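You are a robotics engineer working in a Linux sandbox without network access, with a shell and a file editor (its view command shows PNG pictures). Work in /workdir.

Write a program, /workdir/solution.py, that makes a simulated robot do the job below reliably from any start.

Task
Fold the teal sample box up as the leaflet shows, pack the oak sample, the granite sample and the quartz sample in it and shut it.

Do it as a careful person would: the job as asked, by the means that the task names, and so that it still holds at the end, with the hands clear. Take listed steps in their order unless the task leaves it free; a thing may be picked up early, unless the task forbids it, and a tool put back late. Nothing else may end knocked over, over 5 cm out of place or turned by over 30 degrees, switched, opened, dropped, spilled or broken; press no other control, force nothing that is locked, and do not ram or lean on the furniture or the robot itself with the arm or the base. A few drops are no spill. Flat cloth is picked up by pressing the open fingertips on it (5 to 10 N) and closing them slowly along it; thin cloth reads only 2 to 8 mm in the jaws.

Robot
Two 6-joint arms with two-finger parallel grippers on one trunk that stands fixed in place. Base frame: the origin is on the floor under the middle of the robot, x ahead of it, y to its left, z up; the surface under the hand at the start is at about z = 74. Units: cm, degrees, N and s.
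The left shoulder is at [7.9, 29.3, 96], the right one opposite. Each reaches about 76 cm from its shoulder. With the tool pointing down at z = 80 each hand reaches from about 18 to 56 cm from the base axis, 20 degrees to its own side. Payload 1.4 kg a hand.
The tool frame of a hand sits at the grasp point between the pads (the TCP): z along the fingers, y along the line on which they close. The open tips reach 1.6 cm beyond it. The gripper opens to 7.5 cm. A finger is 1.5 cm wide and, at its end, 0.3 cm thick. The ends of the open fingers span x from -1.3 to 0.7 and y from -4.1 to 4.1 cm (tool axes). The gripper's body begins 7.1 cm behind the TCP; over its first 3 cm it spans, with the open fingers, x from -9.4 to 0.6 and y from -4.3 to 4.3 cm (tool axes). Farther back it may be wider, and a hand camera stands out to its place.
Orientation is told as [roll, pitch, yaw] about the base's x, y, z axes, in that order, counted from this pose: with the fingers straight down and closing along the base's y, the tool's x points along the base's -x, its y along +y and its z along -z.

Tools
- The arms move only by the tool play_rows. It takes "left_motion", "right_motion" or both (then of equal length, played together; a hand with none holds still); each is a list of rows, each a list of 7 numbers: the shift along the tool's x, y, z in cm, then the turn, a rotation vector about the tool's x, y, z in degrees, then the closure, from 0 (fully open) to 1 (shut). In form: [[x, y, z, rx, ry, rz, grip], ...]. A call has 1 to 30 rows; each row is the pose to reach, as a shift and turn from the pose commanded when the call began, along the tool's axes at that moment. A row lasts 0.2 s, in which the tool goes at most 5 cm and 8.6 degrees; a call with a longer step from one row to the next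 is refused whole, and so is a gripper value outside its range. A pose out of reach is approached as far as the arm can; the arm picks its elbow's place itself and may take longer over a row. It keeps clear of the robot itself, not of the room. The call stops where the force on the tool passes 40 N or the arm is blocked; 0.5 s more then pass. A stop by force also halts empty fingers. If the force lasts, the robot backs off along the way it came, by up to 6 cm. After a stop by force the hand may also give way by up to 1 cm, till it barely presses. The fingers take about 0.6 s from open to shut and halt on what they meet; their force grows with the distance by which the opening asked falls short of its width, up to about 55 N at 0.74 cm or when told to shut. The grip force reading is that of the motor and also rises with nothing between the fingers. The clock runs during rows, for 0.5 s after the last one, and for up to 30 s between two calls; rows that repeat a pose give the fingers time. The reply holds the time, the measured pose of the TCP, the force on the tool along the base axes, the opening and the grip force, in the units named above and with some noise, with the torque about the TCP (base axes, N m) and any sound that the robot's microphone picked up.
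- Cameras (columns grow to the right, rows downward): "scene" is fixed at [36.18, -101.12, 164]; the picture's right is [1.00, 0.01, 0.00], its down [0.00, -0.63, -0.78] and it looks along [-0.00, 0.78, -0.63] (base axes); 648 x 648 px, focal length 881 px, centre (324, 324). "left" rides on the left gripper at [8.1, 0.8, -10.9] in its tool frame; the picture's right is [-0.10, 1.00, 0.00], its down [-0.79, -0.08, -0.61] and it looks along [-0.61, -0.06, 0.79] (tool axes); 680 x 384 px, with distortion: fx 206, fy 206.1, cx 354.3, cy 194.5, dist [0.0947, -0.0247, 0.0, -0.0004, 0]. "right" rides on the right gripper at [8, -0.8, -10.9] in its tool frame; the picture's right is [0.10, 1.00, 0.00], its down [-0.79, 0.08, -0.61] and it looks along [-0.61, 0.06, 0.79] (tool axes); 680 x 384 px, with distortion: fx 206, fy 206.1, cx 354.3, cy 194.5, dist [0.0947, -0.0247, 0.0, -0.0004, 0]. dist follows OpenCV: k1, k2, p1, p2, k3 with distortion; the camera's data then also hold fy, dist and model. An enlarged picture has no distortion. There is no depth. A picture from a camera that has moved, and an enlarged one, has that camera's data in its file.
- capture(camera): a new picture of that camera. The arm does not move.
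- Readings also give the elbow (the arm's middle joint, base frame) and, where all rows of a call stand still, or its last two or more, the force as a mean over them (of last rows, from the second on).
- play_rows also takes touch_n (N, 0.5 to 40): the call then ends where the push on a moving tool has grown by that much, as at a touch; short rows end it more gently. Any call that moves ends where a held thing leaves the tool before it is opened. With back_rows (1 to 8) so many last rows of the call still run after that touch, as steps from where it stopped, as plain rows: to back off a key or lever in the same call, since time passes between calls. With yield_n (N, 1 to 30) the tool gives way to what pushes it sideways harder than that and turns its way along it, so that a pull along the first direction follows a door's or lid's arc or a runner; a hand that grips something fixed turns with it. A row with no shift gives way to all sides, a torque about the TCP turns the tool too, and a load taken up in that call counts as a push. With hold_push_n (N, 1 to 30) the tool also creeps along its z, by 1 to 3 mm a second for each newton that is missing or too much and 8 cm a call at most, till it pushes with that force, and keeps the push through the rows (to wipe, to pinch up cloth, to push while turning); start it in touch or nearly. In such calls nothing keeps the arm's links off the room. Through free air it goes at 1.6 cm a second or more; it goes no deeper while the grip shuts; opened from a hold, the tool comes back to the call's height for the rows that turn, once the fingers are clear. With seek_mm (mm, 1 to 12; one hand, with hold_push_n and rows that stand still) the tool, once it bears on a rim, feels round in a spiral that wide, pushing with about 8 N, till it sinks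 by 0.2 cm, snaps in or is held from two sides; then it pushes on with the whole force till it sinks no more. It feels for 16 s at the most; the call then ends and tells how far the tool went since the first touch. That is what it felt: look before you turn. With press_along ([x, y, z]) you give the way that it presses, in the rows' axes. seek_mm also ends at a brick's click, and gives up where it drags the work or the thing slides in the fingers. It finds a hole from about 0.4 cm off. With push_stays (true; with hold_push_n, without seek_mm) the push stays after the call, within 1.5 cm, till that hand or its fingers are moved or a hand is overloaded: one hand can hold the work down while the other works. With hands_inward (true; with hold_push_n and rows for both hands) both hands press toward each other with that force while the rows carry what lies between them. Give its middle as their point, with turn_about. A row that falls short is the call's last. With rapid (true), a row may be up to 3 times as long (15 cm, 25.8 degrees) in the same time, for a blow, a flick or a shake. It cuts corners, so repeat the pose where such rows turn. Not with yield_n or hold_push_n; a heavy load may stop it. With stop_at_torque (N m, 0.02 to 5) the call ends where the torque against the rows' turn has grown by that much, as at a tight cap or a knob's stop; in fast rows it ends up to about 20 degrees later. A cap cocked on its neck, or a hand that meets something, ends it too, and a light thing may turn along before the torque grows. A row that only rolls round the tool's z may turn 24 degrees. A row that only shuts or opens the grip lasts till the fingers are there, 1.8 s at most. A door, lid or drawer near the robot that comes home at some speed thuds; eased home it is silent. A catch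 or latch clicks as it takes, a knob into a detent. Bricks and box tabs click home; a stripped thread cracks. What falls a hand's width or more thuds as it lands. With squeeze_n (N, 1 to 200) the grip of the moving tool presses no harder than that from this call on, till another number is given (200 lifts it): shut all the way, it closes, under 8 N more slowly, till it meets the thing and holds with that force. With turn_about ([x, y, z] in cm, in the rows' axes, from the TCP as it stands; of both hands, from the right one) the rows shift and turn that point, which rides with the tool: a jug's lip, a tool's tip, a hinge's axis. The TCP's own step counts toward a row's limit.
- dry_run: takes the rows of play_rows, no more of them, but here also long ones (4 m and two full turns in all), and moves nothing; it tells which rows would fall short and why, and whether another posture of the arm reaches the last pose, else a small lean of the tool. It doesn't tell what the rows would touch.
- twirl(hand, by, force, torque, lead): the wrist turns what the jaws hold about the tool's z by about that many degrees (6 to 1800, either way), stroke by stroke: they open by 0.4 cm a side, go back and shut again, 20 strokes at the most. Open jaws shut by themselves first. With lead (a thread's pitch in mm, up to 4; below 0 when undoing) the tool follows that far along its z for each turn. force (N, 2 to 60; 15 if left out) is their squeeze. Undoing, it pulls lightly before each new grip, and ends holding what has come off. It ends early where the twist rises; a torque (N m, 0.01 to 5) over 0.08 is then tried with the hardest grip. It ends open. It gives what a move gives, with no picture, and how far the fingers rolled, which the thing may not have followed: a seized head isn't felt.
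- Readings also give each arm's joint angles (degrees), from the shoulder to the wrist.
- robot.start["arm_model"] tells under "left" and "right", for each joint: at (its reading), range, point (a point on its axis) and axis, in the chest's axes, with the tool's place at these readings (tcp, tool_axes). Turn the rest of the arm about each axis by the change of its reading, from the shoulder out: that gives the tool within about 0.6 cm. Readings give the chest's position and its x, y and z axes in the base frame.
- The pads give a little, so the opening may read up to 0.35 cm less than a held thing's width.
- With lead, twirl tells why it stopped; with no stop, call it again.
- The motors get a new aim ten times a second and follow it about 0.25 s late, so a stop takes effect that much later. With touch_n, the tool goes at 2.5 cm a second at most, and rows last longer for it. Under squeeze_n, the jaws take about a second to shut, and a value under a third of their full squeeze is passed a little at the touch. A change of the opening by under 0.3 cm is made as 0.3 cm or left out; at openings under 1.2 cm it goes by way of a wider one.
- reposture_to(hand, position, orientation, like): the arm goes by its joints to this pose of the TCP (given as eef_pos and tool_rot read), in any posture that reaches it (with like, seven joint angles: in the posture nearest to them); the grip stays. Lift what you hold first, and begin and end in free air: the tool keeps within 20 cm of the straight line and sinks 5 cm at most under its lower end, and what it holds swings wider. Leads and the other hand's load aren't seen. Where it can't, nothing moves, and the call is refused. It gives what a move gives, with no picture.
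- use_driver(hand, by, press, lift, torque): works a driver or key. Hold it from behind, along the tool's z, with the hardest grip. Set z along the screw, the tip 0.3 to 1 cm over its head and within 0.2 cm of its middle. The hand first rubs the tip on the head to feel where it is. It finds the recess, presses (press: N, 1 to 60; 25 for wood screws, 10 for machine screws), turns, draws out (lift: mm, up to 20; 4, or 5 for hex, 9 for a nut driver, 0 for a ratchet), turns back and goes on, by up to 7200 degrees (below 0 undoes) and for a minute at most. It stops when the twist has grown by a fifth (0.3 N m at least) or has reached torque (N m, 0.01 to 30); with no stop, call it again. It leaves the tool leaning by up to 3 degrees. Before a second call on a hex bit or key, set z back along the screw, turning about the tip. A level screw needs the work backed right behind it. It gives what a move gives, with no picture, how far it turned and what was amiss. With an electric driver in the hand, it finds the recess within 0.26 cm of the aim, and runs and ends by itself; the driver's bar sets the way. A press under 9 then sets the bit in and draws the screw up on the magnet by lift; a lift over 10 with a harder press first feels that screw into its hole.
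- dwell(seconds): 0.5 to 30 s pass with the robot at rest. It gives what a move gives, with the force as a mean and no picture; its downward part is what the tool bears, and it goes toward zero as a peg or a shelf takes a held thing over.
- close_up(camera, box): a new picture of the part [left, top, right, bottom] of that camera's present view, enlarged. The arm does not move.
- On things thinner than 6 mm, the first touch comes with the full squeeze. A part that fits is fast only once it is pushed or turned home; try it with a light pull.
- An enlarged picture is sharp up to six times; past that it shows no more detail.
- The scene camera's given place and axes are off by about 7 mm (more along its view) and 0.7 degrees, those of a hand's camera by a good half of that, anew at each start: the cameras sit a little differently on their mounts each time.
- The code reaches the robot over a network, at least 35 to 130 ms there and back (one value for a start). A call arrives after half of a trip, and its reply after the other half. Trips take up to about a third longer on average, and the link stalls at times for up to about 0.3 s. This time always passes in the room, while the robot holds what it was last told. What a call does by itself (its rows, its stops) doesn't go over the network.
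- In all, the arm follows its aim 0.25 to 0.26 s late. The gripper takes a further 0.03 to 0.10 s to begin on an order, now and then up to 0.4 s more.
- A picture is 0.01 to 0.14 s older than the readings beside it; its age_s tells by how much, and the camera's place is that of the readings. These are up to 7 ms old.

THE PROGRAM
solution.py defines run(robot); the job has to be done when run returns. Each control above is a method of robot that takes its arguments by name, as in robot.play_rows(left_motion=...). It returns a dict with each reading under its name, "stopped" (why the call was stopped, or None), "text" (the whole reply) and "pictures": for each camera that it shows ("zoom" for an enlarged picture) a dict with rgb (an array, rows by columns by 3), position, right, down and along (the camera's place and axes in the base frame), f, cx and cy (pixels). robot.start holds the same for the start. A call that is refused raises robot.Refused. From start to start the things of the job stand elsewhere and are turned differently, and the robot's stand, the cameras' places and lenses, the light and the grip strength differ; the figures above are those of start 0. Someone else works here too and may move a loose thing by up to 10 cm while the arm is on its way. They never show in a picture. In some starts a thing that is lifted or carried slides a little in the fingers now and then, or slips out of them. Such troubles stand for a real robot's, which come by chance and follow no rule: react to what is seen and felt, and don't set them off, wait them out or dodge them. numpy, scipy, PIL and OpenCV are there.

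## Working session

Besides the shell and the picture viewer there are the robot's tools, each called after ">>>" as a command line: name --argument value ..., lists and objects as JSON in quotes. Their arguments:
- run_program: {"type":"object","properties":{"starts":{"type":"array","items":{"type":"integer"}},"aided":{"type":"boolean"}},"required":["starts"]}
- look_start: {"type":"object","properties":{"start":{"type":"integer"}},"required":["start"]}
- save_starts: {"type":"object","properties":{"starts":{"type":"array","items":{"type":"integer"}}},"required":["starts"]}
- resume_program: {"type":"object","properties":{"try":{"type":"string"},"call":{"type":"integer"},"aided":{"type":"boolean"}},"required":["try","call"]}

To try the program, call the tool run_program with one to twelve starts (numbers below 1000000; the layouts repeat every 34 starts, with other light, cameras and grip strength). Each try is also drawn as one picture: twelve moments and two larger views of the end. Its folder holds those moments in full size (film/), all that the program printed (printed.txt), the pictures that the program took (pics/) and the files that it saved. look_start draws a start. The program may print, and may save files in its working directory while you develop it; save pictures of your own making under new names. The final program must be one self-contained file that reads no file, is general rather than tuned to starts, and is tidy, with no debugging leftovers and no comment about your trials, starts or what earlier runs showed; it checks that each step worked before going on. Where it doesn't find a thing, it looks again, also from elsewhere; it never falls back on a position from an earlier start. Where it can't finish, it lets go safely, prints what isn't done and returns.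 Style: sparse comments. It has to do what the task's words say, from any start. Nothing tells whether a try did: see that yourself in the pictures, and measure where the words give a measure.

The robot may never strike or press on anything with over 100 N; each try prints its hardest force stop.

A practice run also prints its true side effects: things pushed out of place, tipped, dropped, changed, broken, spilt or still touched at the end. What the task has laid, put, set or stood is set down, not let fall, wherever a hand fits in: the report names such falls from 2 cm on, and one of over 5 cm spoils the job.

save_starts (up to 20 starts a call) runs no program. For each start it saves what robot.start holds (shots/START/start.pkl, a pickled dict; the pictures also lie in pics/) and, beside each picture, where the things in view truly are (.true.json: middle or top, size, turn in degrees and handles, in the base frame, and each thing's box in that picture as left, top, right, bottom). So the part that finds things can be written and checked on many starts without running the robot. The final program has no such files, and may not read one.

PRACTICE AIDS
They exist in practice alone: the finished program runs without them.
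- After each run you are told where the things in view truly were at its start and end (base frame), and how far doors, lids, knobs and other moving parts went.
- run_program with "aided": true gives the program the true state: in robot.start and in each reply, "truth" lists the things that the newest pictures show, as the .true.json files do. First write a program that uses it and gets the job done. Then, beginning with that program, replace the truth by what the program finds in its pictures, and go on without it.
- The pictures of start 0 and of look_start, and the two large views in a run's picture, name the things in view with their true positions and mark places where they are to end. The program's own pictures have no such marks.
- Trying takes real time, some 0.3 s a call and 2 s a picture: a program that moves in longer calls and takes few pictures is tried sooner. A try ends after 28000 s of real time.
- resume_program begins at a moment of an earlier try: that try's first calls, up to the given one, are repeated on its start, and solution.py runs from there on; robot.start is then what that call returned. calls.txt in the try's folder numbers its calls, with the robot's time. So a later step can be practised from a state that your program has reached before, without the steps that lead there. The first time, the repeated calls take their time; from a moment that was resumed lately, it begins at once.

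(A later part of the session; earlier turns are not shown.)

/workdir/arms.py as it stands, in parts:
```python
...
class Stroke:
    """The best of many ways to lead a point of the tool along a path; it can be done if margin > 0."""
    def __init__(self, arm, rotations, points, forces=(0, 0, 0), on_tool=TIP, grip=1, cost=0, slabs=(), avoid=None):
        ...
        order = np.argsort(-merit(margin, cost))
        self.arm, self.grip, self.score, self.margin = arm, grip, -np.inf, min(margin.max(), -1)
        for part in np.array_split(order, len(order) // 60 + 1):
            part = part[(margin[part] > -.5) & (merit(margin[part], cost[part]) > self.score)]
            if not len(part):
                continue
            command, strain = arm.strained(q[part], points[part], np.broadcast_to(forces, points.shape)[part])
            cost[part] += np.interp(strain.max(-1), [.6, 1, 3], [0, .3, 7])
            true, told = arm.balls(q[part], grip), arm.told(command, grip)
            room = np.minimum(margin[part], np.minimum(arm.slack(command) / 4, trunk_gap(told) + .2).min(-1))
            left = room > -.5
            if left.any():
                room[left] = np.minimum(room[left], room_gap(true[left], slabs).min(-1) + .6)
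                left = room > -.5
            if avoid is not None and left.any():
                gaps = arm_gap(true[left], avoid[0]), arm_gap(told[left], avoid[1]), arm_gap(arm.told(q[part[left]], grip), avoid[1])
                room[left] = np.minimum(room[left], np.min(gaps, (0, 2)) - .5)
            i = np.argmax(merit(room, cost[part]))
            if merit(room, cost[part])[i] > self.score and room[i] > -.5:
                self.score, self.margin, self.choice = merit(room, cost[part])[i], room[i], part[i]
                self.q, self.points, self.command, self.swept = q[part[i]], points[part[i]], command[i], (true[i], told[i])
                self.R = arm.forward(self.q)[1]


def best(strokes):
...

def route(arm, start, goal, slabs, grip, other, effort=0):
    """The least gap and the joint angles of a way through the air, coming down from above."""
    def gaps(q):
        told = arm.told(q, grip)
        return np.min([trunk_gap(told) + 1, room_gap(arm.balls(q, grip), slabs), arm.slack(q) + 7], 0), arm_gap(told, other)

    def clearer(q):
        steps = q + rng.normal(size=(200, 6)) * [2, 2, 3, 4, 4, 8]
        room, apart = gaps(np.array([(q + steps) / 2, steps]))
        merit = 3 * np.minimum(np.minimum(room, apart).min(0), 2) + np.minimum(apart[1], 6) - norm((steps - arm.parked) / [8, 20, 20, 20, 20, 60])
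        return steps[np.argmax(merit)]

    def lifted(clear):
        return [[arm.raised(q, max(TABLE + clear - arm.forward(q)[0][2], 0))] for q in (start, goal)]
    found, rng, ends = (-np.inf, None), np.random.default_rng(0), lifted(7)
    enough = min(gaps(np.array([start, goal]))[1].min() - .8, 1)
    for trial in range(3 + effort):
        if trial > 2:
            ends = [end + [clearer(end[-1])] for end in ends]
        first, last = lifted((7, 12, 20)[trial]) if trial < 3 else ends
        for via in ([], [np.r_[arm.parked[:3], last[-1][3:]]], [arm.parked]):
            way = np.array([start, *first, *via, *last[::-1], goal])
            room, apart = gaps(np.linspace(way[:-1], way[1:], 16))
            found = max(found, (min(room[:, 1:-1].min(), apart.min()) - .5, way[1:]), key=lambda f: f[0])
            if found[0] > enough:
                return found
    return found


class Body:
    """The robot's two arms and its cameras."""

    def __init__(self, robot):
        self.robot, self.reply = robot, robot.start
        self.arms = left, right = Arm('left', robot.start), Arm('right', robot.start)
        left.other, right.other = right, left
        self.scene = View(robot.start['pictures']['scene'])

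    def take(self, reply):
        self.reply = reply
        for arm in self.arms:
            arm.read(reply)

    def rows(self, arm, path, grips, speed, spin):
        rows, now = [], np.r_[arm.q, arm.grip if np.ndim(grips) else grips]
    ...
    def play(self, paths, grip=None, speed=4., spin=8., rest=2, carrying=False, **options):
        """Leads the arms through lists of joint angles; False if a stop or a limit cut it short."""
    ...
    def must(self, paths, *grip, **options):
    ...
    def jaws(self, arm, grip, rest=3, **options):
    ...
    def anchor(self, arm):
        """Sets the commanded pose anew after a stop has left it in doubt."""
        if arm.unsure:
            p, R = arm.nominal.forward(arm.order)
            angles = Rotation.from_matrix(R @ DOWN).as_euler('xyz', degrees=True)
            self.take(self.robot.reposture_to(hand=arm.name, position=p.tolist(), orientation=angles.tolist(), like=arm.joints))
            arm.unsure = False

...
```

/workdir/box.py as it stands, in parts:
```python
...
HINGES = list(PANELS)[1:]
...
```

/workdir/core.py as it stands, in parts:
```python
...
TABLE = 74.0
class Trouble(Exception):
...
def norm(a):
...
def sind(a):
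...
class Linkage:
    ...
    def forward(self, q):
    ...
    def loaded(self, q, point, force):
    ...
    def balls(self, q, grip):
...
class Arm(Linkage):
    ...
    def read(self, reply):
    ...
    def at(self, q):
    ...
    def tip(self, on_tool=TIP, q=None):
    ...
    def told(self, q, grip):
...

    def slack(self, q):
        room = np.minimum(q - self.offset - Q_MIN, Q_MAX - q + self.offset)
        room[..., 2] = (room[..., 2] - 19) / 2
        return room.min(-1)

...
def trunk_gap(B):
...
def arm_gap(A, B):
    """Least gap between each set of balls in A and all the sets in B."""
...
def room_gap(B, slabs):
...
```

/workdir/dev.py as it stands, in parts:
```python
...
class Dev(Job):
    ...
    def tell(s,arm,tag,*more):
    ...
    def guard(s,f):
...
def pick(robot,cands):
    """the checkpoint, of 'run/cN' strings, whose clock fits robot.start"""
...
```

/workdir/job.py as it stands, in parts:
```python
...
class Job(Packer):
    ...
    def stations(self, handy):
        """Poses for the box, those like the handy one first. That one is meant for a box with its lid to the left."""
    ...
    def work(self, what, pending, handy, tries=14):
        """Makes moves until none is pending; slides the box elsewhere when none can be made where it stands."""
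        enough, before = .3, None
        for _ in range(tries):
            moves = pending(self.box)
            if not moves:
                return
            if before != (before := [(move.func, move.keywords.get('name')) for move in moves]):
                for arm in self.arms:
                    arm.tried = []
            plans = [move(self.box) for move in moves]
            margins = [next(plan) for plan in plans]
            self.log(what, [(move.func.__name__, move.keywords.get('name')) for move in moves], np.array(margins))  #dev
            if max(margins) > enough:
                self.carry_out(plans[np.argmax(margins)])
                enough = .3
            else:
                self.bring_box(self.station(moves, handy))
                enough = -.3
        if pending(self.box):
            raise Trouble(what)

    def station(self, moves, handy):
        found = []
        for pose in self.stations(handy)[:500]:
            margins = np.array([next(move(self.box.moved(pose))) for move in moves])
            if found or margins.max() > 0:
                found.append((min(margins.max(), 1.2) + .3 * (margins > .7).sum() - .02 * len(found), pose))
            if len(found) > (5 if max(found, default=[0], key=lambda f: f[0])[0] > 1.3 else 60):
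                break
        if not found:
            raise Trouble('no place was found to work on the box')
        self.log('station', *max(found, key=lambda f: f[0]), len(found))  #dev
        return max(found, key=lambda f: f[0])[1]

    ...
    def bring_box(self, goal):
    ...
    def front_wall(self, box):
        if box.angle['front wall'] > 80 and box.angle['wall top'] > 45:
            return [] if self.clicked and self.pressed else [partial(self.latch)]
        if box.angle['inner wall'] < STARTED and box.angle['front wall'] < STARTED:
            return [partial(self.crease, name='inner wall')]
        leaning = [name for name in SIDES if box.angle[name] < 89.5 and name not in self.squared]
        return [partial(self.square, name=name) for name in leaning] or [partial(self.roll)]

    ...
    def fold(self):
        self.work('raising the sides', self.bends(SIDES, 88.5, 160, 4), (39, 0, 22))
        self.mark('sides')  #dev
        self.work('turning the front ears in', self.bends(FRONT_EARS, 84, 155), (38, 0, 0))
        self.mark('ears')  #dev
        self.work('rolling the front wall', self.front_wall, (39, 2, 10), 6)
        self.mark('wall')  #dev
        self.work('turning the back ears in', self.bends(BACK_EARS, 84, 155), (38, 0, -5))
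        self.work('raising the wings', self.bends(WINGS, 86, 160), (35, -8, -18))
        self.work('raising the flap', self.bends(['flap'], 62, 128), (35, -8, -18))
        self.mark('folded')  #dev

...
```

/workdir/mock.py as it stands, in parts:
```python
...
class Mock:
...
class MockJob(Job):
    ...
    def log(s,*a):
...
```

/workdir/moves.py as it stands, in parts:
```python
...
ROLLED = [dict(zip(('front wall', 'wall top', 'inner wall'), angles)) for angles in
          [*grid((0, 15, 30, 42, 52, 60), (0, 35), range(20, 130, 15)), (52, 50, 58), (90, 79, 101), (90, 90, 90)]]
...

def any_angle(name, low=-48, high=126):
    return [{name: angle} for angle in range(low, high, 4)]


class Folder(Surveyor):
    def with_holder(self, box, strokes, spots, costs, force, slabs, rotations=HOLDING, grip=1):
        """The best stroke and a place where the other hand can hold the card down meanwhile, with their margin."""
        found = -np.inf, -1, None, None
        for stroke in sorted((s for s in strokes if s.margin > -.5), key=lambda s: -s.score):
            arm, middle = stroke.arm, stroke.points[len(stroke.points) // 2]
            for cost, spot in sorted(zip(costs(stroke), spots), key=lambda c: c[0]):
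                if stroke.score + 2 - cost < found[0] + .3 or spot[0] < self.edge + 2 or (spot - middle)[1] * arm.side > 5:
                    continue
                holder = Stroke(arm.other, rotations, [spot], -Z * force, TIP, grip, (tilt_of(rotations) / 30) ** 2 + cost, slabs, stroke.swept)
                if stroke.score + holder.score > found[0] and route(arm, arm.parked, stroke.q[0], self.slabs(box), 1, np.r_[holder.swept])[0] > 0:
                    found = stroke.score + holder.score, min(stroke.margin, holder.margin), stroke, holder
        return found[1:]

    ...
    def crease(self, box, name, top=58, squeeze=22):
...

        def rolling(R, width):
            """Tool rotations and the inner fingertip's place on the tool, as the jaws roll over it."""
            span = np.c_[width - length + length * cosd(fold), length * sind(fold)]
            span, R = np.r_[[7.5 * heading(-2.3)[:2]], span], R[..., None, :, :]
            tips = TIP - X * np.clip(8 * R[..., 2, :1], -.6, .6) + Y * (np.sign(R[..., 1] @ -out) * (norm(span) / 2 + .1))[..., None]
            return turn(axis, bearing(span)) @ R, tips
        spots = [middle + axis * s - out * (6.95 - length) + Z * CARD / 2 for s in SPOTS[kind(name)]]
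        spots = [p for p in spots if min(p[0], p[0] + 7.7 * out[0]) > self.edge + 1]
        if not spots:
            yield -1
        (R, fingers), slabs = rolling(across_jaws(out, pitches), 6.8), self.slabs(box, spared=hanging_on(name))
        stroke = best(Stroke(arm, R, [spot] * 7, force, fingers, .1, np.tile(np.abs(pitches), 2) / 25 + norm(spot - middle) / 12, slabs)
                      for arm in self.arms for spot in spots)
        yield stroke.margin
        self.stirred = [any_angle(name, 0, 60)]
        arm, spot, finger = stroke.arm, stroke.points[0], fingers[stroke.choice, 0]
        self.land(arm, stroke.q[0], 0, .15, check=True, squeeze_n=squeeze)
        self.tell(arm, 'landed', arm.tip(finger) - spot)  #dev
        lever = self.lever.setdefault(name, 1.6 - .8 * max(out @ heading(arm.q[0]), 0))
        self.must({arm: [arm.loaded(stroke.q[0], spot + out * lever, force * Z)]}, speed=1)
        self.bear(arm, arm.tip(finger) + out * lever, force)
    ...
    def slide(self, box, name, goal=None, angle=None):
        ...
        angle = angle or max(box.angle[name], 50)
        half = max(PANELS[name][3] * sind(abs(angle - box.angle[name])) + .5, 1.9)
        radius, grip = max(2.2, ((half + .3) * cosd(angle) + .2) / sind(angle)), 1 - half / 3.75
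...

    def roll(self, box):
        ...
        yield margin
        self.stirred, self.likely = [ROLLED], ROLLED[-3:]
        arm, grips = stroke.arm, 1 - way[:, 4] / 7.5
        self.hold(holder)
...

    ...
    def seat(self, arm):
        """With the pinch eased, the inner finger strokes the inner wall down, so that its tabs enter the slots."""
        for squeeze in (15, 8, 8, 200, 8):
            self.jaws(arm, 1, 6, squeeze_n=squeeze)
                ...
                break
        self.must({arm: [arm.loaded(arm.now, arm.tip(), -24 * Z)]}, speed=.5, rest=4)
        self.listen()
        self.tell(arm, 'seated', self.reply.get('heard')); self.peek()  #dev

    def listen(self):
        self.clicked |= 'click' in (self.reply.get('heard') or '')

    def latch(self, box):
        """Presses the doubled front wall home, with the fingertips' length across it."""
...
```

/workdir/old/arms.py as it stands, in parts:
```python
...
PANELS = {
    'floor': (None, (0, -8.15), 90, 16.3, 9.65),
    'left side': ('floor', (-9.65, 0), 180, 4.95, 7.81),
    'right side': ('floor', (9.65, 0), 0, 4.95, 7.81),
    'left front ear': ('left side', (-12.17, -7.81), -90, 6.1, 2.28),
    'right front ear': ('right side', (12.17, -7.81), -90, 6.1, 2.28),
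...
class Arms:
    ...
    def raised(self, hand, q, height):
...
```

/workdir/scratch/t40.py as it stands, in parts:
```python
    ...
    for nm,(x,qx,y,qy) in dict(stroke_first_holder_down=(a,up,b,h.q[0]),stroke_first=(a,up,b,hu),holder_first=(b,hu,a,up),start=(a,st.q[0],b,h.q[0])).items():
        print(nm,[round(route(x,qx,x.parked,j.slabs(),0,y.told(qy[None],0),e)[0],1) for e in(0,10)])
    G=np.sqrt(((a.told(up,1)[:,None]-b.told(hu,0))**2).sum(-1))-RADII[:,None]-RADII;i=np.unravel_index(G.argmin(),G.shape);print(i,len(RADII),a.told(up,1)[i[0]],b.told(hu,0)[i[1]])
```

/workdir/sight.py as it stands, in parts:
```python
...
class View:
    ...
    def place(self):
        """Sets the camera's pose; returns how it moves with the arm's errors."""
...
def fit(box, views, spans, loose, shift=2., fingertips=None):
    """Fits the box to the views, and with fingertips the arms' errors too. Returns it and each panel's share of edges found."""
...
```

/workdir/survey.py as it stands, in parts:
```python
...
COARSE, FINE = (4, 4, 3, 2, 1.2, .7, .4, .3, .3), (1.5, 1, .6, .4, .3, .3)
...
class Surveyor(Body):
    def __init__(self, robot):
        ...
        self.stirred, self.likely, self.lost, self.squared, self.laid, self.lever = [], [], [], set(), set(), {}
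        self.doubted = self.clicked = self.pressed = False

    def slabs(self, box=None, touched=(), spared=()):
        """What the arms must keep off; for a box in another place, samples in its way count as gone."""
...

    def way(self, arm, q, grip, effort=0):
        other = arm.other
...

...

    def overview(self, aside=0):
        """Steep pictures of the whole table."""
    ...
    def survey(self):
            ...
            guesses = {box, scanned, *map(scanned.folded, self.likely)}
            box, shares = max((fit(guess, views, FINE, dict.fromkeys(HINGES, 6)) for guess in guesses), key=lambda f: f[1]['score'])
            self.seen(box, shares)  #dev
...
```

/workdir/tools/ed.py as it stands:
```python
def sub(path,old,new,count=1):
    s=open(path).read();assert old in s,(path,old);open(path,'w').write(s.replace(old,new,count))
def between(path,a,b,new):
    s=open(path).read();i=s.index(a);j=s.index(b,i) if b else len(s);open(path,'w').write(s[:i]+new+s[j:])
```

```bash
cd /workdir; cat >> scratch/t40.py <<'E'
    for nm,(x,qx,y,qy) in dict(stroke_first=(a,up,b,hu),holder_first=(b,hu,a,up)).items():
        other=y.told(qy[None],0);g,way=route(x,qx,x.parked,j.slabs(),0,other,10);way=np.r_[[qx],way];q=np.linspace(way[:-1],way[1:],16);told=x.told(q,0)
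        print(nm,g);print(np.c_[way[:-1],x.tip(q=way[:-1]),trunk_gap(told).min(0),room_gap(x.balls(q,0),j.slabs()).min(0),x.slack(q).min(0),arm_gap(told,other).min(0)])
E
python scratch/t40.py | grep -v "np.float\|np.int\|gaps along\|raised"
```

```text
1.3946478759901764
stroke_first -0.17195359322094173
[[-22.5  39.1  73.8  67.1  -0.  -80.6  42.3  10.8  81.2   9.2   2.   27.    0.3]
 [-22.5  39.1  73.8  67.1  -0.  -80.6  42.3  10.8  81.2   9.2   2.   22.6   0.3]
 [-22.9  38.1  64.9  67.6  -4.3 -88.6  48.    9.5  85.7   9.3   6.4  21.4   5.6]
 [-18.8  35.6  62.5  63.6  -9.8 -82.9  52.9  13.4  89.1   9.5   9.   21.4   7.3]
 [-13.   32.   62.8  64.5 -10.  -78.1  53.9  18.3  91.7   9.7  12.6  21.6   7. ]
 [ -8.3  30.4  66.5  67.8  -6.  -79.5  51.5  21.5  90.6   9.9  12.7  22.6   7. ]
 [ -5.6  26.4  64.9  68.    5.2 -76.   52.   20.1  95.3  10.1  16.3  12.6   1. ]
 [  1.1   5.2  84.2  86.6   1.3   4.7  32.9  31.   96.8  10.9  19.9  11.    6.3]
 [  1.8   5.9  86.7  88.2   4.2   4.8  31.1  30.4  95.8  10.9  19.9  11.    6.3]
 [  1.6   6.3  85.4  87.3   2.    2.3  32.1  30.8  96.   10.9  20.   10.8   6. ]
 [  0.7   3.4  84.4  88.4   4.7   1.5  32.   29.5  97.7  10.9  19.8  10.8   6. ]
 [  0.9   5.4  87.3  86.1  -0.4  -1.8  31.7  30.9  95.5  10.9  19.8  12.2   6.4]
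 [  0.7   4.8  86.7  87.    2.    0.3  31.7  30.2  96.1  10.9  20.3  12.2   6.4]]
holder_first -0.3472736120210862
[[ 57.3  49.8  62.5  48.6  -6.  -16.7  32.   12.4  78.3   7.2   4.3  21.2   0.2]
 [ 57.3  48.7  61.5  50.6  -6.  -16.7  32.   12.4  79.5   3.2   2.4  21.2   0.3]
 [ 60.8  49.   65.2  50.3  -8.1 -14.1  27.5  12.3  77.6   1.4   2.4  23.    4. ]
 [ 61.3  49.9  67.   49.5 -17.4 -23.6  24.7  12.8  76.5   1.4   2.8  23.9   6. ]
 [ 60.4  47.2  69.   45.4 -20.1 -21.3  25.1  14.1  78.2   1.7   2.4  24.9   5.9]
 [ 60.2  45.8  71.2  48.1 -14.2 -29.4  26.5  11.3  77.7   1.5   2.4  26.    5.9]
 [ 61.2  42.8  73.5  48.  -13.  -33.7  26.3  11.2  79.    1.5   1.4  10.7   0.6]
 [ -0.4   4.5  85.8  88.1  -0.9   1.1  31.2 -29.8  96.9  10.9  20.5  10.7  27.5]
 [ -0.3   6.8  86.7  88.2   0.8   3.5  30.8 -30.1  95.6  10.9  20.5  10.4  27.5]
 [ -1.    5.3  85.8  88.4   0.9  -6.   31.1 -31.2  96.6  10.9  20.4  10.4  27.3]
 [ -0.5   4.3  88.7  84.7  -0.7   0.   31.4 -30.   95.7  10.9  20.4  13.1  26.5]
 [  0.1   5.8  86.8  85.7  -3.3  -2.3  31.8 -29.1  95.9  10.9  20.8  12.2  26.5]
 [ -0.1   5.2  86.2  86.6  -0.9  -0.2  31.7 -29.8  96.4  10.9  21.1  12.2  27.2]]
1.0195326338432686
stroke_first -0.8015002070196406
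[[ 19.7  24.5  97.   58.5  -0.   94.7  38.1 -14.4  81.2  10.2   2.1  22.7   0.7]
 [ 19.7  24.5  97.   58.5  -0.   94.7  38.1 -14.4  81.2  10.2   2.1  22.7   0.7]
 [ 17.2  22.1  91.7  54.7 -12.4  85.5  42.2 -10.7  86.4  10.3   5.3  25.3   5.2]
 [ 13.5  23.7  86.   55.1 -10.1  81.5  46.1 -13.1  87.7  10.3   5.3  28.2   6.6]
 [  9.   20.3  85.4  59.4 -12.7  82.7  46.2 -15.6  90.3  10.4   6.5  18.    0.1]
 [ -1.9   6.3  76.9  82.8   5.3  -6.1  38.6 -33.4  99.4  10.9  16.2  18.    6.1]
 [ -3.1   8.6  81.7  78.4   8.9  -8.6  38.4 -35.4  96.2  10.9  15.8  20.1   4.1]
 [ -3.3   7.5  85.5  80.7   5.7  12.3  35.9 -32.8  94.9  10.9  15.8  12.2  -0.3]
 [  0.1   4.8  86.4  88.5  -0.2   2.1  32.  -30.   96.1  10.9  19.4  12.2  -0.3]]
holder_first 0.04226983922766392
[[-65.8  59.2  44.3  58.2   8.1  22.9  26.6 -19.   78.3   2.1   4.8  11.9   0.5]
 [-65.8  58.4  43.   60.2   8.1  22.9  26.6 -19.   79.5  -0.    2.9  11.9   0.6]
 [-68.8  61.2  46.3  59.   16.5  20.1  20.5 -18.8  75.9  -0.    1.9  13.5   5.2]
 [-69.9  60.7  49.2  62.1  14.8  42.8  20.7 -16.6  74.6  -0.    1.7  15.    6.2]
 [-70.6  58.9  54.7  63.6  13.8  25.8  18.1 -13.2  74.2  -0.    1.7  17.7   6. ]
 [-69.4  55.8  55.   70.   11.2  39.3  20.1 -11.   76.5  -0.    1.6  17.9   5.8]
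 [-70.4  51.7  57.9  69.6   8.3  33.7  19.8 -10.6  78.4   0.1   1.6  10.7   0.8]
 [ -0.5   4.4  85.9  87.3  -1.3  -0.7  31.4  30.3  96.7  10.9  19.7  10.7  29.3]
 [ -0.4   6.7  86.8  87.3   0.4   1.7  31.   30.   95.4  10.9  19.1  10.4  28.5]
 [ -1.    5.1  85.9  87.6   0.5  -7.8  31.3  28.9  96.4  10.9  19.1  10.4  28.5]
 [ -0.6   4.1  88.8  83.9  -1.1  -1.8  31.6  30.1  95.5  10.9  19.9  13.1  29.4]
 [  0.    5.6  86.9  84.9  -3.8  -4.1  32.   31.   95.7  10.9  20.2  12.2  29.8]
 [ -0.2   5.   86.3  85.8  -1.4  -2.   31.9  30.3  96.2  10.9  20.2  12.2  29.8]]
```

```bash
cd /workdir; python - <<'E'
import sys;sys.path.insert(0,'tools')
from ed import *
between('arms.py','def route(','class Body','''def route(arm, start, goal, slabs, grip, other, effort=0):
    """The least gap and the joint angles of a way through the air, coming down from above."""
    def gaps(q):
        told = arm.told(q, grip)
        return np.min([trunk_gap(told) + 1, room_gap(arm.balls(q, grip), slabs), arm.slack(q) + 7], 0), arm_gap(told, other)

    def clearer(q):
        steps = q + rng.normal(size=(200, 6)) * [3, 3, 4, 5, 5, 10]
        room, apart = gaps(np.linspace(q, steps, 4)[1:])
        merit = 3 * np.minimum(np.minimum(room, apart).min(0), 2) + np.minimum(apart[-1], 4) - norm((steps - arm.parked) / [8, 20, 20, 20, 20, 60])
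        return steps[np.argmax(merit)]

    def lifted(clear):
        return [[arm.raised(q, max(TABLE + clear - arm.forward(q)[0][2], 0))] for q in (start, goal)]
    found, rng, ends = (-np.inf, None), np.random.default_rng(0), lifted(7)
    allowed = np.maximum(1.9 - gaps(np.array([start, goal]))[1], 0)
    for trial in range(3 + effort):
        if trial > 2:
            ends = [end if np.allclose(end[-1], arm.parked) else end + [clearer(end[-1])] for end in ends]
        first, last = lifted((7, 12, 20)[trial]) if trial < 3 else ends
        for via in ([], [np.r_[arm.parked[:3], last[-1][3:]]], [arm.parked]):
            way = np.array([start, *first, *via, *last[::-1], goal])
            room, apart = gaps(np.linspace(way[:-1], way[1:], 16))
            apart[:, :min(len(first), 2)] += allowed[0]
            apart[:, -min(len(last), 2):] += allowed[1]
            found = max(found, (min(room[:, 1:-1].min(), apart.min()) - .5, way[1:]), key=lambda f: f[0])
            if found[0] > 1:
                return found
    return found


''')
s=open('scratch/t40.py').read().replace("j.slabs(),0,y.told(qy[None],0),e)","j.slabs(),int(x is a),y.told(qy[None],int(y is a)),e)").replace("other=y.told(qy[None],0);g,way=route(x,qx,x.parked,j.slabs(),0,other,10)","G=int(x is a);other=y.told(qy[None],1-G);g,way=route(x,qx,x.parked,j.slabs(),G,other,12)").replace("told=x.told(q,0)","told=x.told(q,G)").replace("x.balls(q,0)","x.balls(q,G)")
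open('scratch/t40.py','w').write(s)
E
time python scratch/t40.py | grep -v "np.int\|gaps along\|raised"
```

```text
1.3946478759901764
stroke_first_holder_down [np.float64(-1.6), np.float64(1.3)]
stroke_first [np.float64(-2.5), np.float64(1.9)]
holder_first [np.float64(-1.5), np.float64(0.3)]
start [np.float64(0.5), np.float64(1.3)]
stroke_first 1.886975523826191
[[-22.5  39.1  73.8  67.1  -0.  -80.6  42.3  10.8  81.2   9.2   3.9  27.    2.9]
 [-22.5  39.1  73.8  67.1  -0.  -80.6  42.3  10.8  81.2   8.9   2.4  25.5   2.9]
 [-14.2  42.3  70.6  60.4  -4.9 -80.8  49.2  16.7  80.    8.9   3.2  23.7   4.3]
 [ -6.3  41.1  67.1  65.7  -3.8 -60.7  49.3  23.2  82.3   9.   10.   23.2   3.1]
 [ -2.9  38.1  66.   68.8  -8.4 -34.2  48.2  28.6  84.7   9.3  13.1  12.2   3.3]
 [  0.7   4.8  86.7  87.    2.    0.3  31.7  30.2  96.1  10.9  21.8  12.2   9.5]]
holder_first 1.4903847093873865
[[ 57.3  49.8  62.5  48.6  -6.  -16.7  32.   12.4  78.3   7.2   4.3  21.2   2.6]
 [ 57.3  48.7  61.5  50.6  -6.  -16.7  32.   12.4  79.5   5.7   2.2  21.2   2.6]
 [ 58.2  50.   64.9  50.1  -7.7 -24.9  30.3  11.1  76.9   5.7   2.2  22.9   4. ]
 [ 57.3  48.1  66.3  49.3  -9.6 -22.2  30.3  11.1  77.9   5.4   2.5  23.6   4.1]
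 [ 57.6  47.5  66.6  46.4 -12.1 -17.   29.7  12.8  78.6   2.    2.9  23.7   4.1]
 [ 57.4  45.3  67.4  51.7 -23.   -9.6  25.1  12.6  80.6   2.    2.9  24.1   3.9]
 [ 59.2  43.8  68.5  48.6 -19.1 -13.9  25.8  13.5  80.9   1.6   3.7  24.7   3.9]
 [ 57.3  44.7  68.9  48.5 -26.2  -9.8  24.8  13.5  80.9   1.1   3.5  24.9   4.2]
 [ 56.4  43.5  74.7  41.  -31.2 -12.2  24.2  13.7  80.2   1.1   2.   27.8   4.4]
 [ 56.4  37.4  81.2  40.6 -26.  -11.8  24.4  11.2  81.2   1.1   2.   29.9   4.1]
 [ 54.1  32.7  82.4  46.  -29.5 -18.5  24.5   9.3  83.9   1.2   3.5  28.4   4.1]
 [ 51.9  29.   85.3  54.1 -23.6 -31.9  25.7   4.   83.9   1.3   4.1  28.3   4. ]
 [ 50.1  29.1  85.5  54.9 -28.5 -24.1  24.7   4.   84.5   1.3   4.1  27.3   3.7]
 [ 46.1  22.8  87.5  60.2 -33.8 -28.4  24.5   1.7  88.    2.1   7.3  12.2   2.2]
 [ -0.1   5.2  86.2  86.6  -0.9  -0.2  31.7 -29.8  96.4  10.9  21.1  12.2  27.2]]
1.0195326338432686
stroke_first_holder_down [np.float64(-1.5), np.float64(1.6)]
stroke_first [np.float64(-1.7), np.float64(1.1)]
holder_first [np.float64(-3.9), np.float64(-0.5)]
start [np.float64(0.1), np.float64(1.2)]
stroke_first 1.094555127443062
[[ 19.7  24.5  97.   58.5  -0.   94.7  38.1 -14.4  81.2  10.2   3.9  22.7   2.7]
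 [ 19.7  24.5  97.   58.5  -0.   94.7  38.1 -14.4  81.2  10.2   3.7  22.7   2.7]
 [ 10.9  22.9  95.9  56.2  -7.9  92.2  41.6 -16.5  83.4  10.3   4.4  23.2   4.2]
 [  7.1  17.9  92.1  57.9 -13.5  78.2  43.5 -17.2  88.7  10.4   7.3  25.1   4.3]
 [  1.8  21.5  91.   64.   -2.4  78.3  42.3 -24.   85.4  10.4   7.8  25.7   4.4]
 [  3.   15.9  86.1  71.6  -2.7  80.1  42.5 -23.1  90.8  10.6  10.9  28.1   4.4]
 [ -3.1  12.6  78.1  72.   -3.3  61.8  45.6 -27.4  96.6  10.8  12.2  12.2   1.6]
 [  0.1   4.8  86.4  88.5  -0.2   2.1  32.  -30.   96.1  10.9  20.   12.2   3.3]]
holder_first -0.5418102990726557
[[-65.8  59.2  44.3  58.2   8.1  22.9  26.6 -19.   78.3   2.1   4.8  11.9   1.9]
 [-65.8  58.4  43.   60.2   8.1  22.9  26.6 -19.   79.5   1.8   2.8  11.9   1.9]
 [-67.2  62.6  44.4  57.8  -1.7   9.8  26.8 -17.4  75.3   1.6   2.8  12.6   4. ]
 [-68.2  60.7  45.9  57.   -3.6  12.5  26.8 -17.6  76.4   1.6   3.1  13.3   4. ]
 [-67.   58.1  52.5  57.1  -4.6  12.9  27.  -14.2  75.6   1.1   3.1  16.6   4. ]
 [-67.9  56.7  54.4  53.8  -7.2   0.3  26.4 -15.3  76.    1.    4.   17.6   4.4]
 [-68.6  52.3  57.2  52.5  -6.4  11.9  26.6 -15.7  78.6   1.    3.2  19.    4. ]
 [-67.1  51.3  63.1  48.3  -7.7   8.8  27.4 -13.8  76.9   1.7   2.3  21.7   4. ]
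 [-66.3  50.7  62.6  51.2  -3.3  19.2  27.2 -13.1  77.3   1.9   2.3  12.2  -0. ]
 [ -0.2   5.   86.3  85.8  -1.4  -2.   31.9  30.3  96.2  10.9  20.2  12.2  29.8]]
real	0m8.778s
user	0m8.626s
sys	0m0.114s
```

```bash
cd /workdir; python - <<'E'
import sys;sys.path.insert(0,'tools')
from ed import *
between('arms.py','def route(','class Body','''def route(arm, start, goal, slabs, grip, other, effort=0):
    """The least gap and the joint angles of a way through the air, coming down from above."""
    def gaps(q):
        told = arm.told(q, grip)
        room = trunk_gap(told) + 1, room_gap(arm.balls(q, grip), slabs), arm.slack(q) + 7, arm.tip(q=q)[..., 2] - TABLE - 1
        return np.min(room, 0), arm_gap(told, other)

    def clearer(q):
        steps = q + rng.normal(size=(200, 6)) * [3, 3, 4, 5, 5, 10]
        room, apart = gaps(np.linspace(q, steps, 4)[1:])
        safety = np.min([room.min(0), apart.min(0), arm.slack(steps)], 0).clip(None, 2)
        return steps[np.argmax(3 * safety + apart[-1].clip(None, 4) - norm((steps - arm.parked) / [8, 20, 20, 20, 20, 60]))]

    def lifted(clear):
        return [[arm.raised(q, max(TABLE + clear - arm.forward(q)[0][2], 0))] for q in (start, goal)]
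    found, rng, ends = (-np.inf, None), np.random.default_rng(0), lifted(7)
    allowed = np.maximum(1.9 - gaps(np.array([start, goal]))[1], 0)
    for trial in range(3 + effort):
        if trial > 2:
            ends = [end + [clearer(end[-1])] * int(gaps(end[-1])[1] < 9) for end in ends]
        first, last = lifted((7, 12, 20)[trial]) if trial < 3 else ends
        for via in ([], [np.r_[arm.parked[:3], last[-1][3:]]], [arm.parked]):
            way = np.array([start, *first, *via, *last[::-1], goal])
            room, apart = gaps(np.linspace(way[:-1], way[1:], 16))
            apart[:, :min(len(first), 2)] += allowed[0]
            apart[:, -min(len(last), 2):] += allowed[1]
            found = max(found, (min(room[:, 1:-1].min(), apart.min()) - .5, way[1:]), key=lambda f: f[0])
            if found[0] > 1:
                return found
    return found


''')
sub('arms.py','''            self.take(self.robot.reposture_to(hand=arm.name, position=p.tolist(), orientation=angles.tolist(), like=arm.joints))
            arm.unsure = False''','''            with suppress(self.robot.Refused):
                self.take(self.robot.reposture_to(hand=arm.name, position=p.tolist(), orientation=angles.tolist(), like=arm.joints))
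                arm.unsure = False''')
between('survey.py','    def way(self','    def overview','''    def way(self, arm, q, grip):
        other = arm.other
        return route(arm, arm.q, q, self.slabs(), grip, other.told(np.array([other.q, other.now]), other.grip), 14)

    def go(self, arm, q, grip=None, **options):
        grip, other = arm.grip if grip is None else grip, arm.other
        if other.at(other.parked) and other.crowded(np.array([arm.q, q])):
            self.play({other: [other.aside]}, rest=0)
        gap, way = self.way(arm, q, grip)
        arm.tried.append(q)
        if gap < .5: self.log('route gap %.1f' % gap)  #dev
        if not self.play({arm: way}, grip, **options):
            raise Trouble('the way was blocked')

    def park(self):
        failures = dict.fromkeys(self.arms, 0)
        while sum(failures.values()) < 7:
            goals = {arm: arm.aside if arm.crowded(arm.other.q) else arm.parked for arm in self.arms}
            away = [arm for arm in self.arms if not arm.at(goals[arm])]
            if not away:
                self.play({arm: [arm.q] for arm in self.arms}, 0, rest=1)
                return [self.anchor(arm) for arm in self.arms]
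            arm = max(away, key=lambda arm: min(self.way(arm, goals[arm], arm.grip)[0], 1) - 3 * failures[arm])
            try:
                self.go(arm, goals[arm], rest=0)
            except Trouble:
                failures[arm] += 1
        raise Trouble('the arms cannot be drawn back')

''')
sub('core.py','''    def slack(self, q):''','''    def crowded(self, q):
        """Whether the other arm, at these joint angles, comes near this one's parking place."""
        return arm_gap(self.balls(self.parked, 0), self.other.balls(q, 0)) < 10

    def slack(self, q):''')
E
python - <<'E'
import sys;sys.path.insert(0,'/workdir')
from mock import *
j=MockJob(Mock(2));l,r=j.arms
print(arm_gap(l.balls(l.parked,0),r.balls(r.parked,0)),arm_gap(l.balls(l.parked,0),r.balls(r.aside,0)))
E
sed -n '/^def fit/,/^def /p' sight.py
```

```text
49.0 50.70949923460972
def fit(box, views, spans, loose, shift=2., fingertips=None):
    """Fits the box to the views, and with fingertips the arms' errors too. Returns it and each panel's share of edges found."""
    arms = list(fingertips or ())
    spread = np.r_[shift, shift, 3 * shift, [loose.get(name, 1e-3) for name in HINGES], np.tile(ARM_SPREAD, len(arms)),
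                   np.concatenate([view.spread for view in views])]
    first = 3 + len(HINGES)
    slips = first + 15 * len(arms)
    start = np.r_[box.pose, list(box.angle.values()), np.zeros(len(spread) - first)]
    x = np.concatenate([start[:first], *(arm.errors for arm in arms), *(view.slip for view in views)])
    for span in spans:
        J, offsets, weights, dues, owners = [], [], [], [], []
        for i, view in enumerate(views):
            moves = view.place()
            points, names, across, offset, weight, due = edges(box, view, span)
            about = lambda at: np.radians(np.cross(points - at, across))
            rows = np.zeros((len(points), len(x)))
            rows[:, :3] = np.c_[across[:, :2], about(box.frame('floor')[1])[:, 2]]
            for k, name in enumerate(HINGES):
                middle, axis = box.crease(name)[:2]
                rows[:, 3 + k] = about(middle) @ axis * np.isin(names, [n for n in HINGES if name in lineage(n)])
            camera = rows[:, slips + 6 * i:slips + 6 * i + 6] = -np.c_[across, about(view.at)]
            if view.arm in arms:
                rows[:, first + 15 * arms.index(view.arm):][:, :15] = camera @ moves
            for collection, part in zip((J, offsets, weights, dues, owners), (rows, offset, weight, due, names)):
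                collection.append(part)
        J, offsets, weights, dues, owners = map(np.concatenate, (J, offsets, weights, dues, owners))
        H, g = np.diag(spread ** -2.), (start - x) / spread ** 2
        for k, arm in enumerate(arms):
            at, axes = arm.lens()
            for apex, ray in zip(APEX, fingertips[arm]):
                across = np.cross(np.eye(3), axes @ ray) / .03
                rows = np.zeros((3, len(x)))
                rows[:, first + 15 * k + 9:][:, :6] = np.c_[across, np.radians(np.cross(apex - at, across))]
                H, g = H + rows.T @ rows, g + rows.T @ across @ (apex - at)
        step = 0 * x
        for width in (1, .5, .25, .2, .2):
            w = weights / (1 + ((offsets - J @ step) / (width * span)) ** 2) / (span / 2) ** 2
            step = np.linalg.solve(H + J.T @ (J * w[:, None]), g + J.T @ (w * offsets))
        x = x + step
        box = Box(x[:3], zip(HINGES, x[3:first]))
        for k, arm in enumerate(arms):
            arm.errors = x[first + 15 * k:][:15]
        for i, view in enumerate(views):
            view.slip = x[slips + 6 * i:][:6]
            view.place()
    found = weights * (np.abs(offsets - J @ step) < .15)
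    shares = {name: (found[owners == name].sum() + .5) / (dues[owners == name].sum() + 1) for name in PANELS}
    return box, {**shares, 'all': found.sum() / (dues.sum() + 10), 'score': 1.5 * found.sum() - dues.sum() / 2}


def scan(box, views, states, span=.7):
```

```bash
cd /workdir; python - <<'E'
import sys;sys.path.insert(0,'tools')
from ed import *
sub('arms.py','''            true, told = arm.balls(q[part], grip), arm.told(command, grip)
            room = np.minimum(margin[part], np.minimum(arm.slack(command) / 4, trunk_gap(told) + .2).min(-1))''','''            true, told, unloaded = arm.balls(q[part], grip), arm.told(command, grip), arm.told(q[part], grip)
            room = np.minimum(margin[part], np.min([arm.slack(command) / 4, trunk_gap(told) + .2, trunk_gap(unloaded) + .2], (0, 2)))''')
sub('arms.py','arm_gap(arm.told(q[part[left]], grip), avoid[1])','arm_gap(unloaded[left], avoid[1])')
sub('survey.py','''            box, shares = max((fit(guess, views, FINE, dict.fromkeys(HINGES, 6)) for guess in guesses), key=lambda f: f[1]['score'])''',
'''            fits = [fit(guess, views, FINE, {name: 6 for name in HINGES if guess.angle[name]}) for guess in guesses]
            box, shares = max(fits, key=lambda f: f[1]['score'])''')
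sub('survey.py','''                return [self.anchor(arm) for arm in self.arms]
''','''                for arm in self.arms:
                    self.anchor(arm)
                return
''')
sub('sight.py','loose.get(name, 1e-3)','loose.get(name, 1e-3)')
sub('moves.py','def any_angle(name, low=-48, high=126):','def any_angle(name, low=-47, high=126):')
sub('moves.py','''        spots = [p for p in spots if min(p[0], p[0] + 7.7 * out[0]) > self.edge + 1]
        if not spots:
            yield -1
''','''        on_table = lambda spot: min(spot[0], spot[0] + 7.7 * out[0]) - self.edge - 1
        spots = [spot for spot in spots if on_table(spot) > -.3]
        if not spots:
            yield -1
''')
sub('moves.py','''        stroke = best(Stroke(arm, R, [spot] * 7, force, fingers, .1, np.tile(np.abs(pitches), 2) / 25 + norm(spot - middle) / 12, slabs)
                      for arm in self.arms for spot in spots)
        yield stroke.margin
''','''        stroke = best(Stroke(arm, R, [spot] * 7, force, fingers, .05, np.tile(np.abs(pitches), 2) / 25 + norm(spot - middle) / 12
                             + 3 * max(1 - on_table(spot), 0), slabs) for arm in self.arms for spot in spots)
        yield min(stroke.margin, on_table(stroke.points[0]))
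''')
sub('moves.py',"self.slabs(box), 1, np.r_[holder.swept])[0] > 0:","self.slabs(box), 1, np.r_[holder.swept], 5)[0] > .2:")
sub('moves.py',"half = max(PANELS[name][3] * sind(abs(angle - box.angle[name])) + .5, 1.9)","half = np.clip(PANELS[name][3] * sind(abs(angle - box.angle[name])) + .7, 1.9, 3.75)")
between('moves.py','''        for squeeze in (15, 8, 8, 200, 8):''','''        self.must({arm: [arm.loaded(arm.now, arm.tip(), -24 * Z)]}''','''        for attempt in range(5):
            if attempt > 1:
                self.jaws(arm, .8)
            self.jaws(arm, 1, 6, squeeze_n=8 if attempt else 15)
            self.tell(arm, 'eased', self.reply[arm.name + '_grasp_force'])  #dev
            if self.reply[arm.name + '_grasp_force'] < 12.5:
                break
''')
sub('moves.py','''        self.listen()
        self.tell(arm, 'seated\'''','''        self.tell(arm, 'seated\'''')
sub('moves.py','''            self.listen()
''','')
between('moves.py','    def listen(self)','    def latch','')
sub('moves.py','''        self.stirred, self.likely = [ROLLED], ROLLED[-3:]
        arm, grips =''','''        self.stirred, self.likely, self.pressed = [ROLLED], ROLLED[-3:], False
        arm, grips =''')
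sub('arms.py','''        self.robot, self.reply = robot, robot.start
''','''        self.robot, self.reply, self.clicked = robot, robot.start, False
''')
sub('arms.py','''        self.reply = reply
''','''        self.reply = reply
        self.clicked |= 'click' in (reply.get('heard') or '')
''')
sub('survey.py','self.doubted = self.clicked = self.pressed = False','self.doubted = self.pressed = False')
sub('job.py','''        if box.angle['front wall'] > 80 and box.angle['wall top'] > 45:
            return [] if self.clicked and self.pressed else [partial(self.latch)]
''','''        if box.angle['front wall'] > 80 and box.angle['wall top'] > 45:
            return [partial(self.latch)] if not self.pressed else [] if self.clicked else [partial(self.roll)]
''')
sub('job.py',"self.front_wall, (39, 2, 10), 6)","self.front_wall, (39, 2, 10))")
sub('job.py','''                    arm.tried = []
''','''                    arm.tried = []
                visited = []
''')
sub('job.py','''                self.bring_box(self.station(moves, handy))
''','''                visited.append(self.station(moves, handy, visited))
                self.bring_box(visited[-1])
''')
sub('job.py','''    def station(self, moves, handy):
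        found = []
        for pose in self.stations(handy)[:500]:
''','''    def station(self, moves, handy, visited):
        found = []
        for pose in self.stations(handy)[:500]:
            if any(np.allclose(pose, old) for old in visited):
                continue
''')
E
grep -n "1e-3" sight.py; cat tools/mockall.sh
```

```text
42:        depth = np.maximum(d[..., 2], 1e-3)
97:    offset = (best - 8 + np.clip((c - a) / np.maximum(2 * (2 * b - a - c), 1e-3), -1, 1)) * step
105:    spread = np.r_[shift, shift, 3 * shift, [loose.get(name, 1e-3) for name in HINGES], np.tile(ARM_SPREAD, len(arms)),
export OMP_NUM_THREADS=1 OPENBLAS_NUM_THREADS=1
cd /workdir; seq 0 33 | xargs -P2 -n1 timeout 200 python mock.py > scratch/mock.txt 2>&1; sort -n scratch/mock.txt
```

```bash
cd /workdir; python - <<'E'
import sys;sys.path.insert(0,'tools')
from ed import *
sub('survey.py','for name in HINGES if guess.angle[name]})','for name in HINGES if abs(guess.angle[name]) > .5})')
E
cat > solution.py <<'E'
import sys;sys.path.insert(0,'/workdir')
from dev import *
def run(robot):
    j=Dev(robot,pick(robot,['087_start44/c380','087_start36/c431','087_start51/c489']));j.guard(j.finish)
E
export OMP_NUM_THREADS=1; time python mock.py 2 18
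```

```text
2 ok 53s cr-rs sw-rs carry-quartz (39,0,22) cr-ls sw-ls tu-rfe carry-granite (38,0,0) tu-lfe cr-iw ro- tu-lbe (36,0,2) tu-rbe cr-rw sw-rw (35,-8,-18) cr-lw sw-lw cr-f sw-f carry-oak carry-granite carry-quartz li- sh-
18 ok 63s carry-granite cr-iw (39,0,22) cr-rs sw-rs (40,0,37) cr-ls sw-ls (40,0,8) tu-rfe (41,0,-8) tu-lfe ro- tu-lbe (36,0,2) tu-rbe cr-rw sw-rw (35,-11,-26) cr-lw sw-lw cr-f sw-f dr-o carry-oak carry-granite dr-q carry-quartz li- sh-
real	1m56.596s
user	1m44.328s
sys	0m5.983s
```

>>> resume_program --try "087_start44" --call 380 --aided true

```text
start 44: the program ran to its end; ended at 1725 s after 741 calls; force stops 1, the hardest at 42 N; side effects: none; picture: runs/088_start44/film.png
truly, at the start (base frame, cm): teal sample box middle [50.1, 4.7, 74.1], turned 176.0 degrees; oak sample middle [66.2, 42.7, 75.0], turned 101.0 degrees; teal sample box inside top [50.1, 4.5, 74.3], turned 176.0 degrees; granite sample middle [37.7, -41.6, 75.0], turned -104.0 degrees; quartz sample middle [61.4, -46.9, 75.0], turned -101.0 degrees; teal sample box right lid wing middle [37.7, -15.6, 74.1], turned to 0.0 degrees (shut 90.0, open 0.0); teal sample box right back ear middle [37.4, -5.1, 74.1], turned to 0.0 degrees (shut 90.0, open 0.0); teal sample box lid middle [48.8, -16.0, 74.1], turned to 0.0 degrees (shut 90.0, open 0.0); teal sample box right side middle [38.0, 5.5, 74.1], turned to 0.0 degrees (shut 90.0, open 0.0); teal sample box back wall middle [49.4, -5.9, 74.1], turned to -0.0 degrees (shut 90.0, open 0.0); teal sample box lid flap middle [48.2, -25.6, 74.1], turned to 0.0 degrees (shut 90.0, open 0.0); teal sample box left lid wing middle [59.8, -17.0, 74.1], turned to 0.0 degrees (shut 90.0, open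 0.0); teal sample box right front ear middle [38.7, 16.2, 74.1], turned to -0.0 degrees (shut 90.0, open 0.0); teal sample box left back ear middle [61.5, -6.6, 74.1], turned to 0.0 degrees (shut 90.0, open 0.0); teal sample box inner wall middle [51.2, 20.8, 74.1], turned to 0.0 degrees (shut 90.0, open 0.0); teal sample box front wall middle [50.8, 15.3, 74.1], turned to -0.0 degrees (shut 90.0, open 0.0)
truly, at the end (base frame, cm): teal sample box middle [34.4, 7.3, 74.1], turned -154.0 degrees; oak sample middle [34.2, 6.6, 75.3], turned -65.0 degrees; teal sample box inside top [34.5, 7.1, 74.3], turned -154.0 degrees; quartz sample middle [39.5, 8.9, 75.3], turned -64.0 degrees; teal sample box wall top middle [31.0, 14.3, 79.0], turned to 92.0 degrees (shut 90.0, open 0.0); teal sample box left front ear middle [37.0, 17.3, 76.6], turned to 89.6 degrees (shut 90.0, open 0.0); teal sample box front wall middle [30.8, 14.6, 76.6], turned to 89.4 degrees (shut 90.0, open 0.0); teal sample box inner wall middle [31.1, 14.0, 76.6], turned to 87.1 degrees (shut 90.0, open 0.0); teal sample box lid flap middle [31.3, 13.6, 76.5], turned to 85.5 degrees (shut 90.0, open 0.0); teal sample box right front ear middle [24.9, 11.3, 76.6], turned to 89.6 degrees (shut 90.0, open 0.0); teal sample box lid middle [34.8, 6.6, 78.8], turned to 94.2 degrees (shut 90.0, open 0.0); teal sample box left side middle [43.1, 11.5, 76.6], turned to 89.7 degrees (shut 90.0, open 0.0); teal sample box left lid wing middle [42.7, 10.8, 76.9], turned to 97.6 degrees (shut 90.0, open 0.0); teal sample box right back ear middle [31.7, -2.8, 76.6], turned to 90.1 degrees (shut 90.0, open 0.0); teal sample box right lid wing middle [26.4, 2.8, 76.9], turned to 90.0 degrees (shut 90.0, open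 0.0); teal sample box right side middle [25.8, 3.0, 76.6], turned to 89.7 degrees (shut 90.0, open 0.0)
truly, parts that move: teal sample box right lid wing turns from 90 (shut) to 0 (open) degrees: 0 at the start, 0 to 172 on the way, 90 at the end; teal sample box right back ear turns from 90 (shut) to 0 (open) degrees: 0 at the start, -62.2 to 172 on the way, 90.1 at the end; teal sample box lid turns from 90 (shut) to 0 (open) degrees: 0 at the start, -0.3 to 94.5 on the way, 94.2 at the end; teal sample box right side turns from 90 (shut) to 0 (open) degrees: 0 at the start, 0 to 155.8 on the way, 89.7 at the end; teal sample box back wall turns from 90 (shut) to 0 (open) degrees: -0 at the start, -1 to 90.7 on the way, 87.6 at the end; teal sample box lid flap turns from 90 (shut) to 0 (open) degrees: 0 at the start, 0 to 138.3 on the way, 85.5 at the end; teal sample box left lid wing turns from 90 (shut) to 0 (open) degrees: 0 at the start, 0 to 172 on the way, 97.6 at the end; teal sample box right front ear turns from 90 (shut) to 0 (open) degrees: -0 at the start, -55.2 to 172 on the way, 89.6 at the end
087_start44/c380 628.2 628.2
<sides@380> <ears@380> ro- la- <wall@440> tu-rbe=97 tu-lbe=97 cr-lw=11 [a finger slid] cr-lw=12 sw-lw=84 sw-lw=100 (34,5,205) cr-rw=0 cr-rw=0 cr-rw=0 cr-rw=26 sw-rw=95 cr-f=26 sw-f=75 <folded@797> dr-o [a move was cut short] dr-o dr-o [the oak sample is not where it was] ca-o ca-o ca-g dr-q dr-q ca-q <packed@1064> li- sh-
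```

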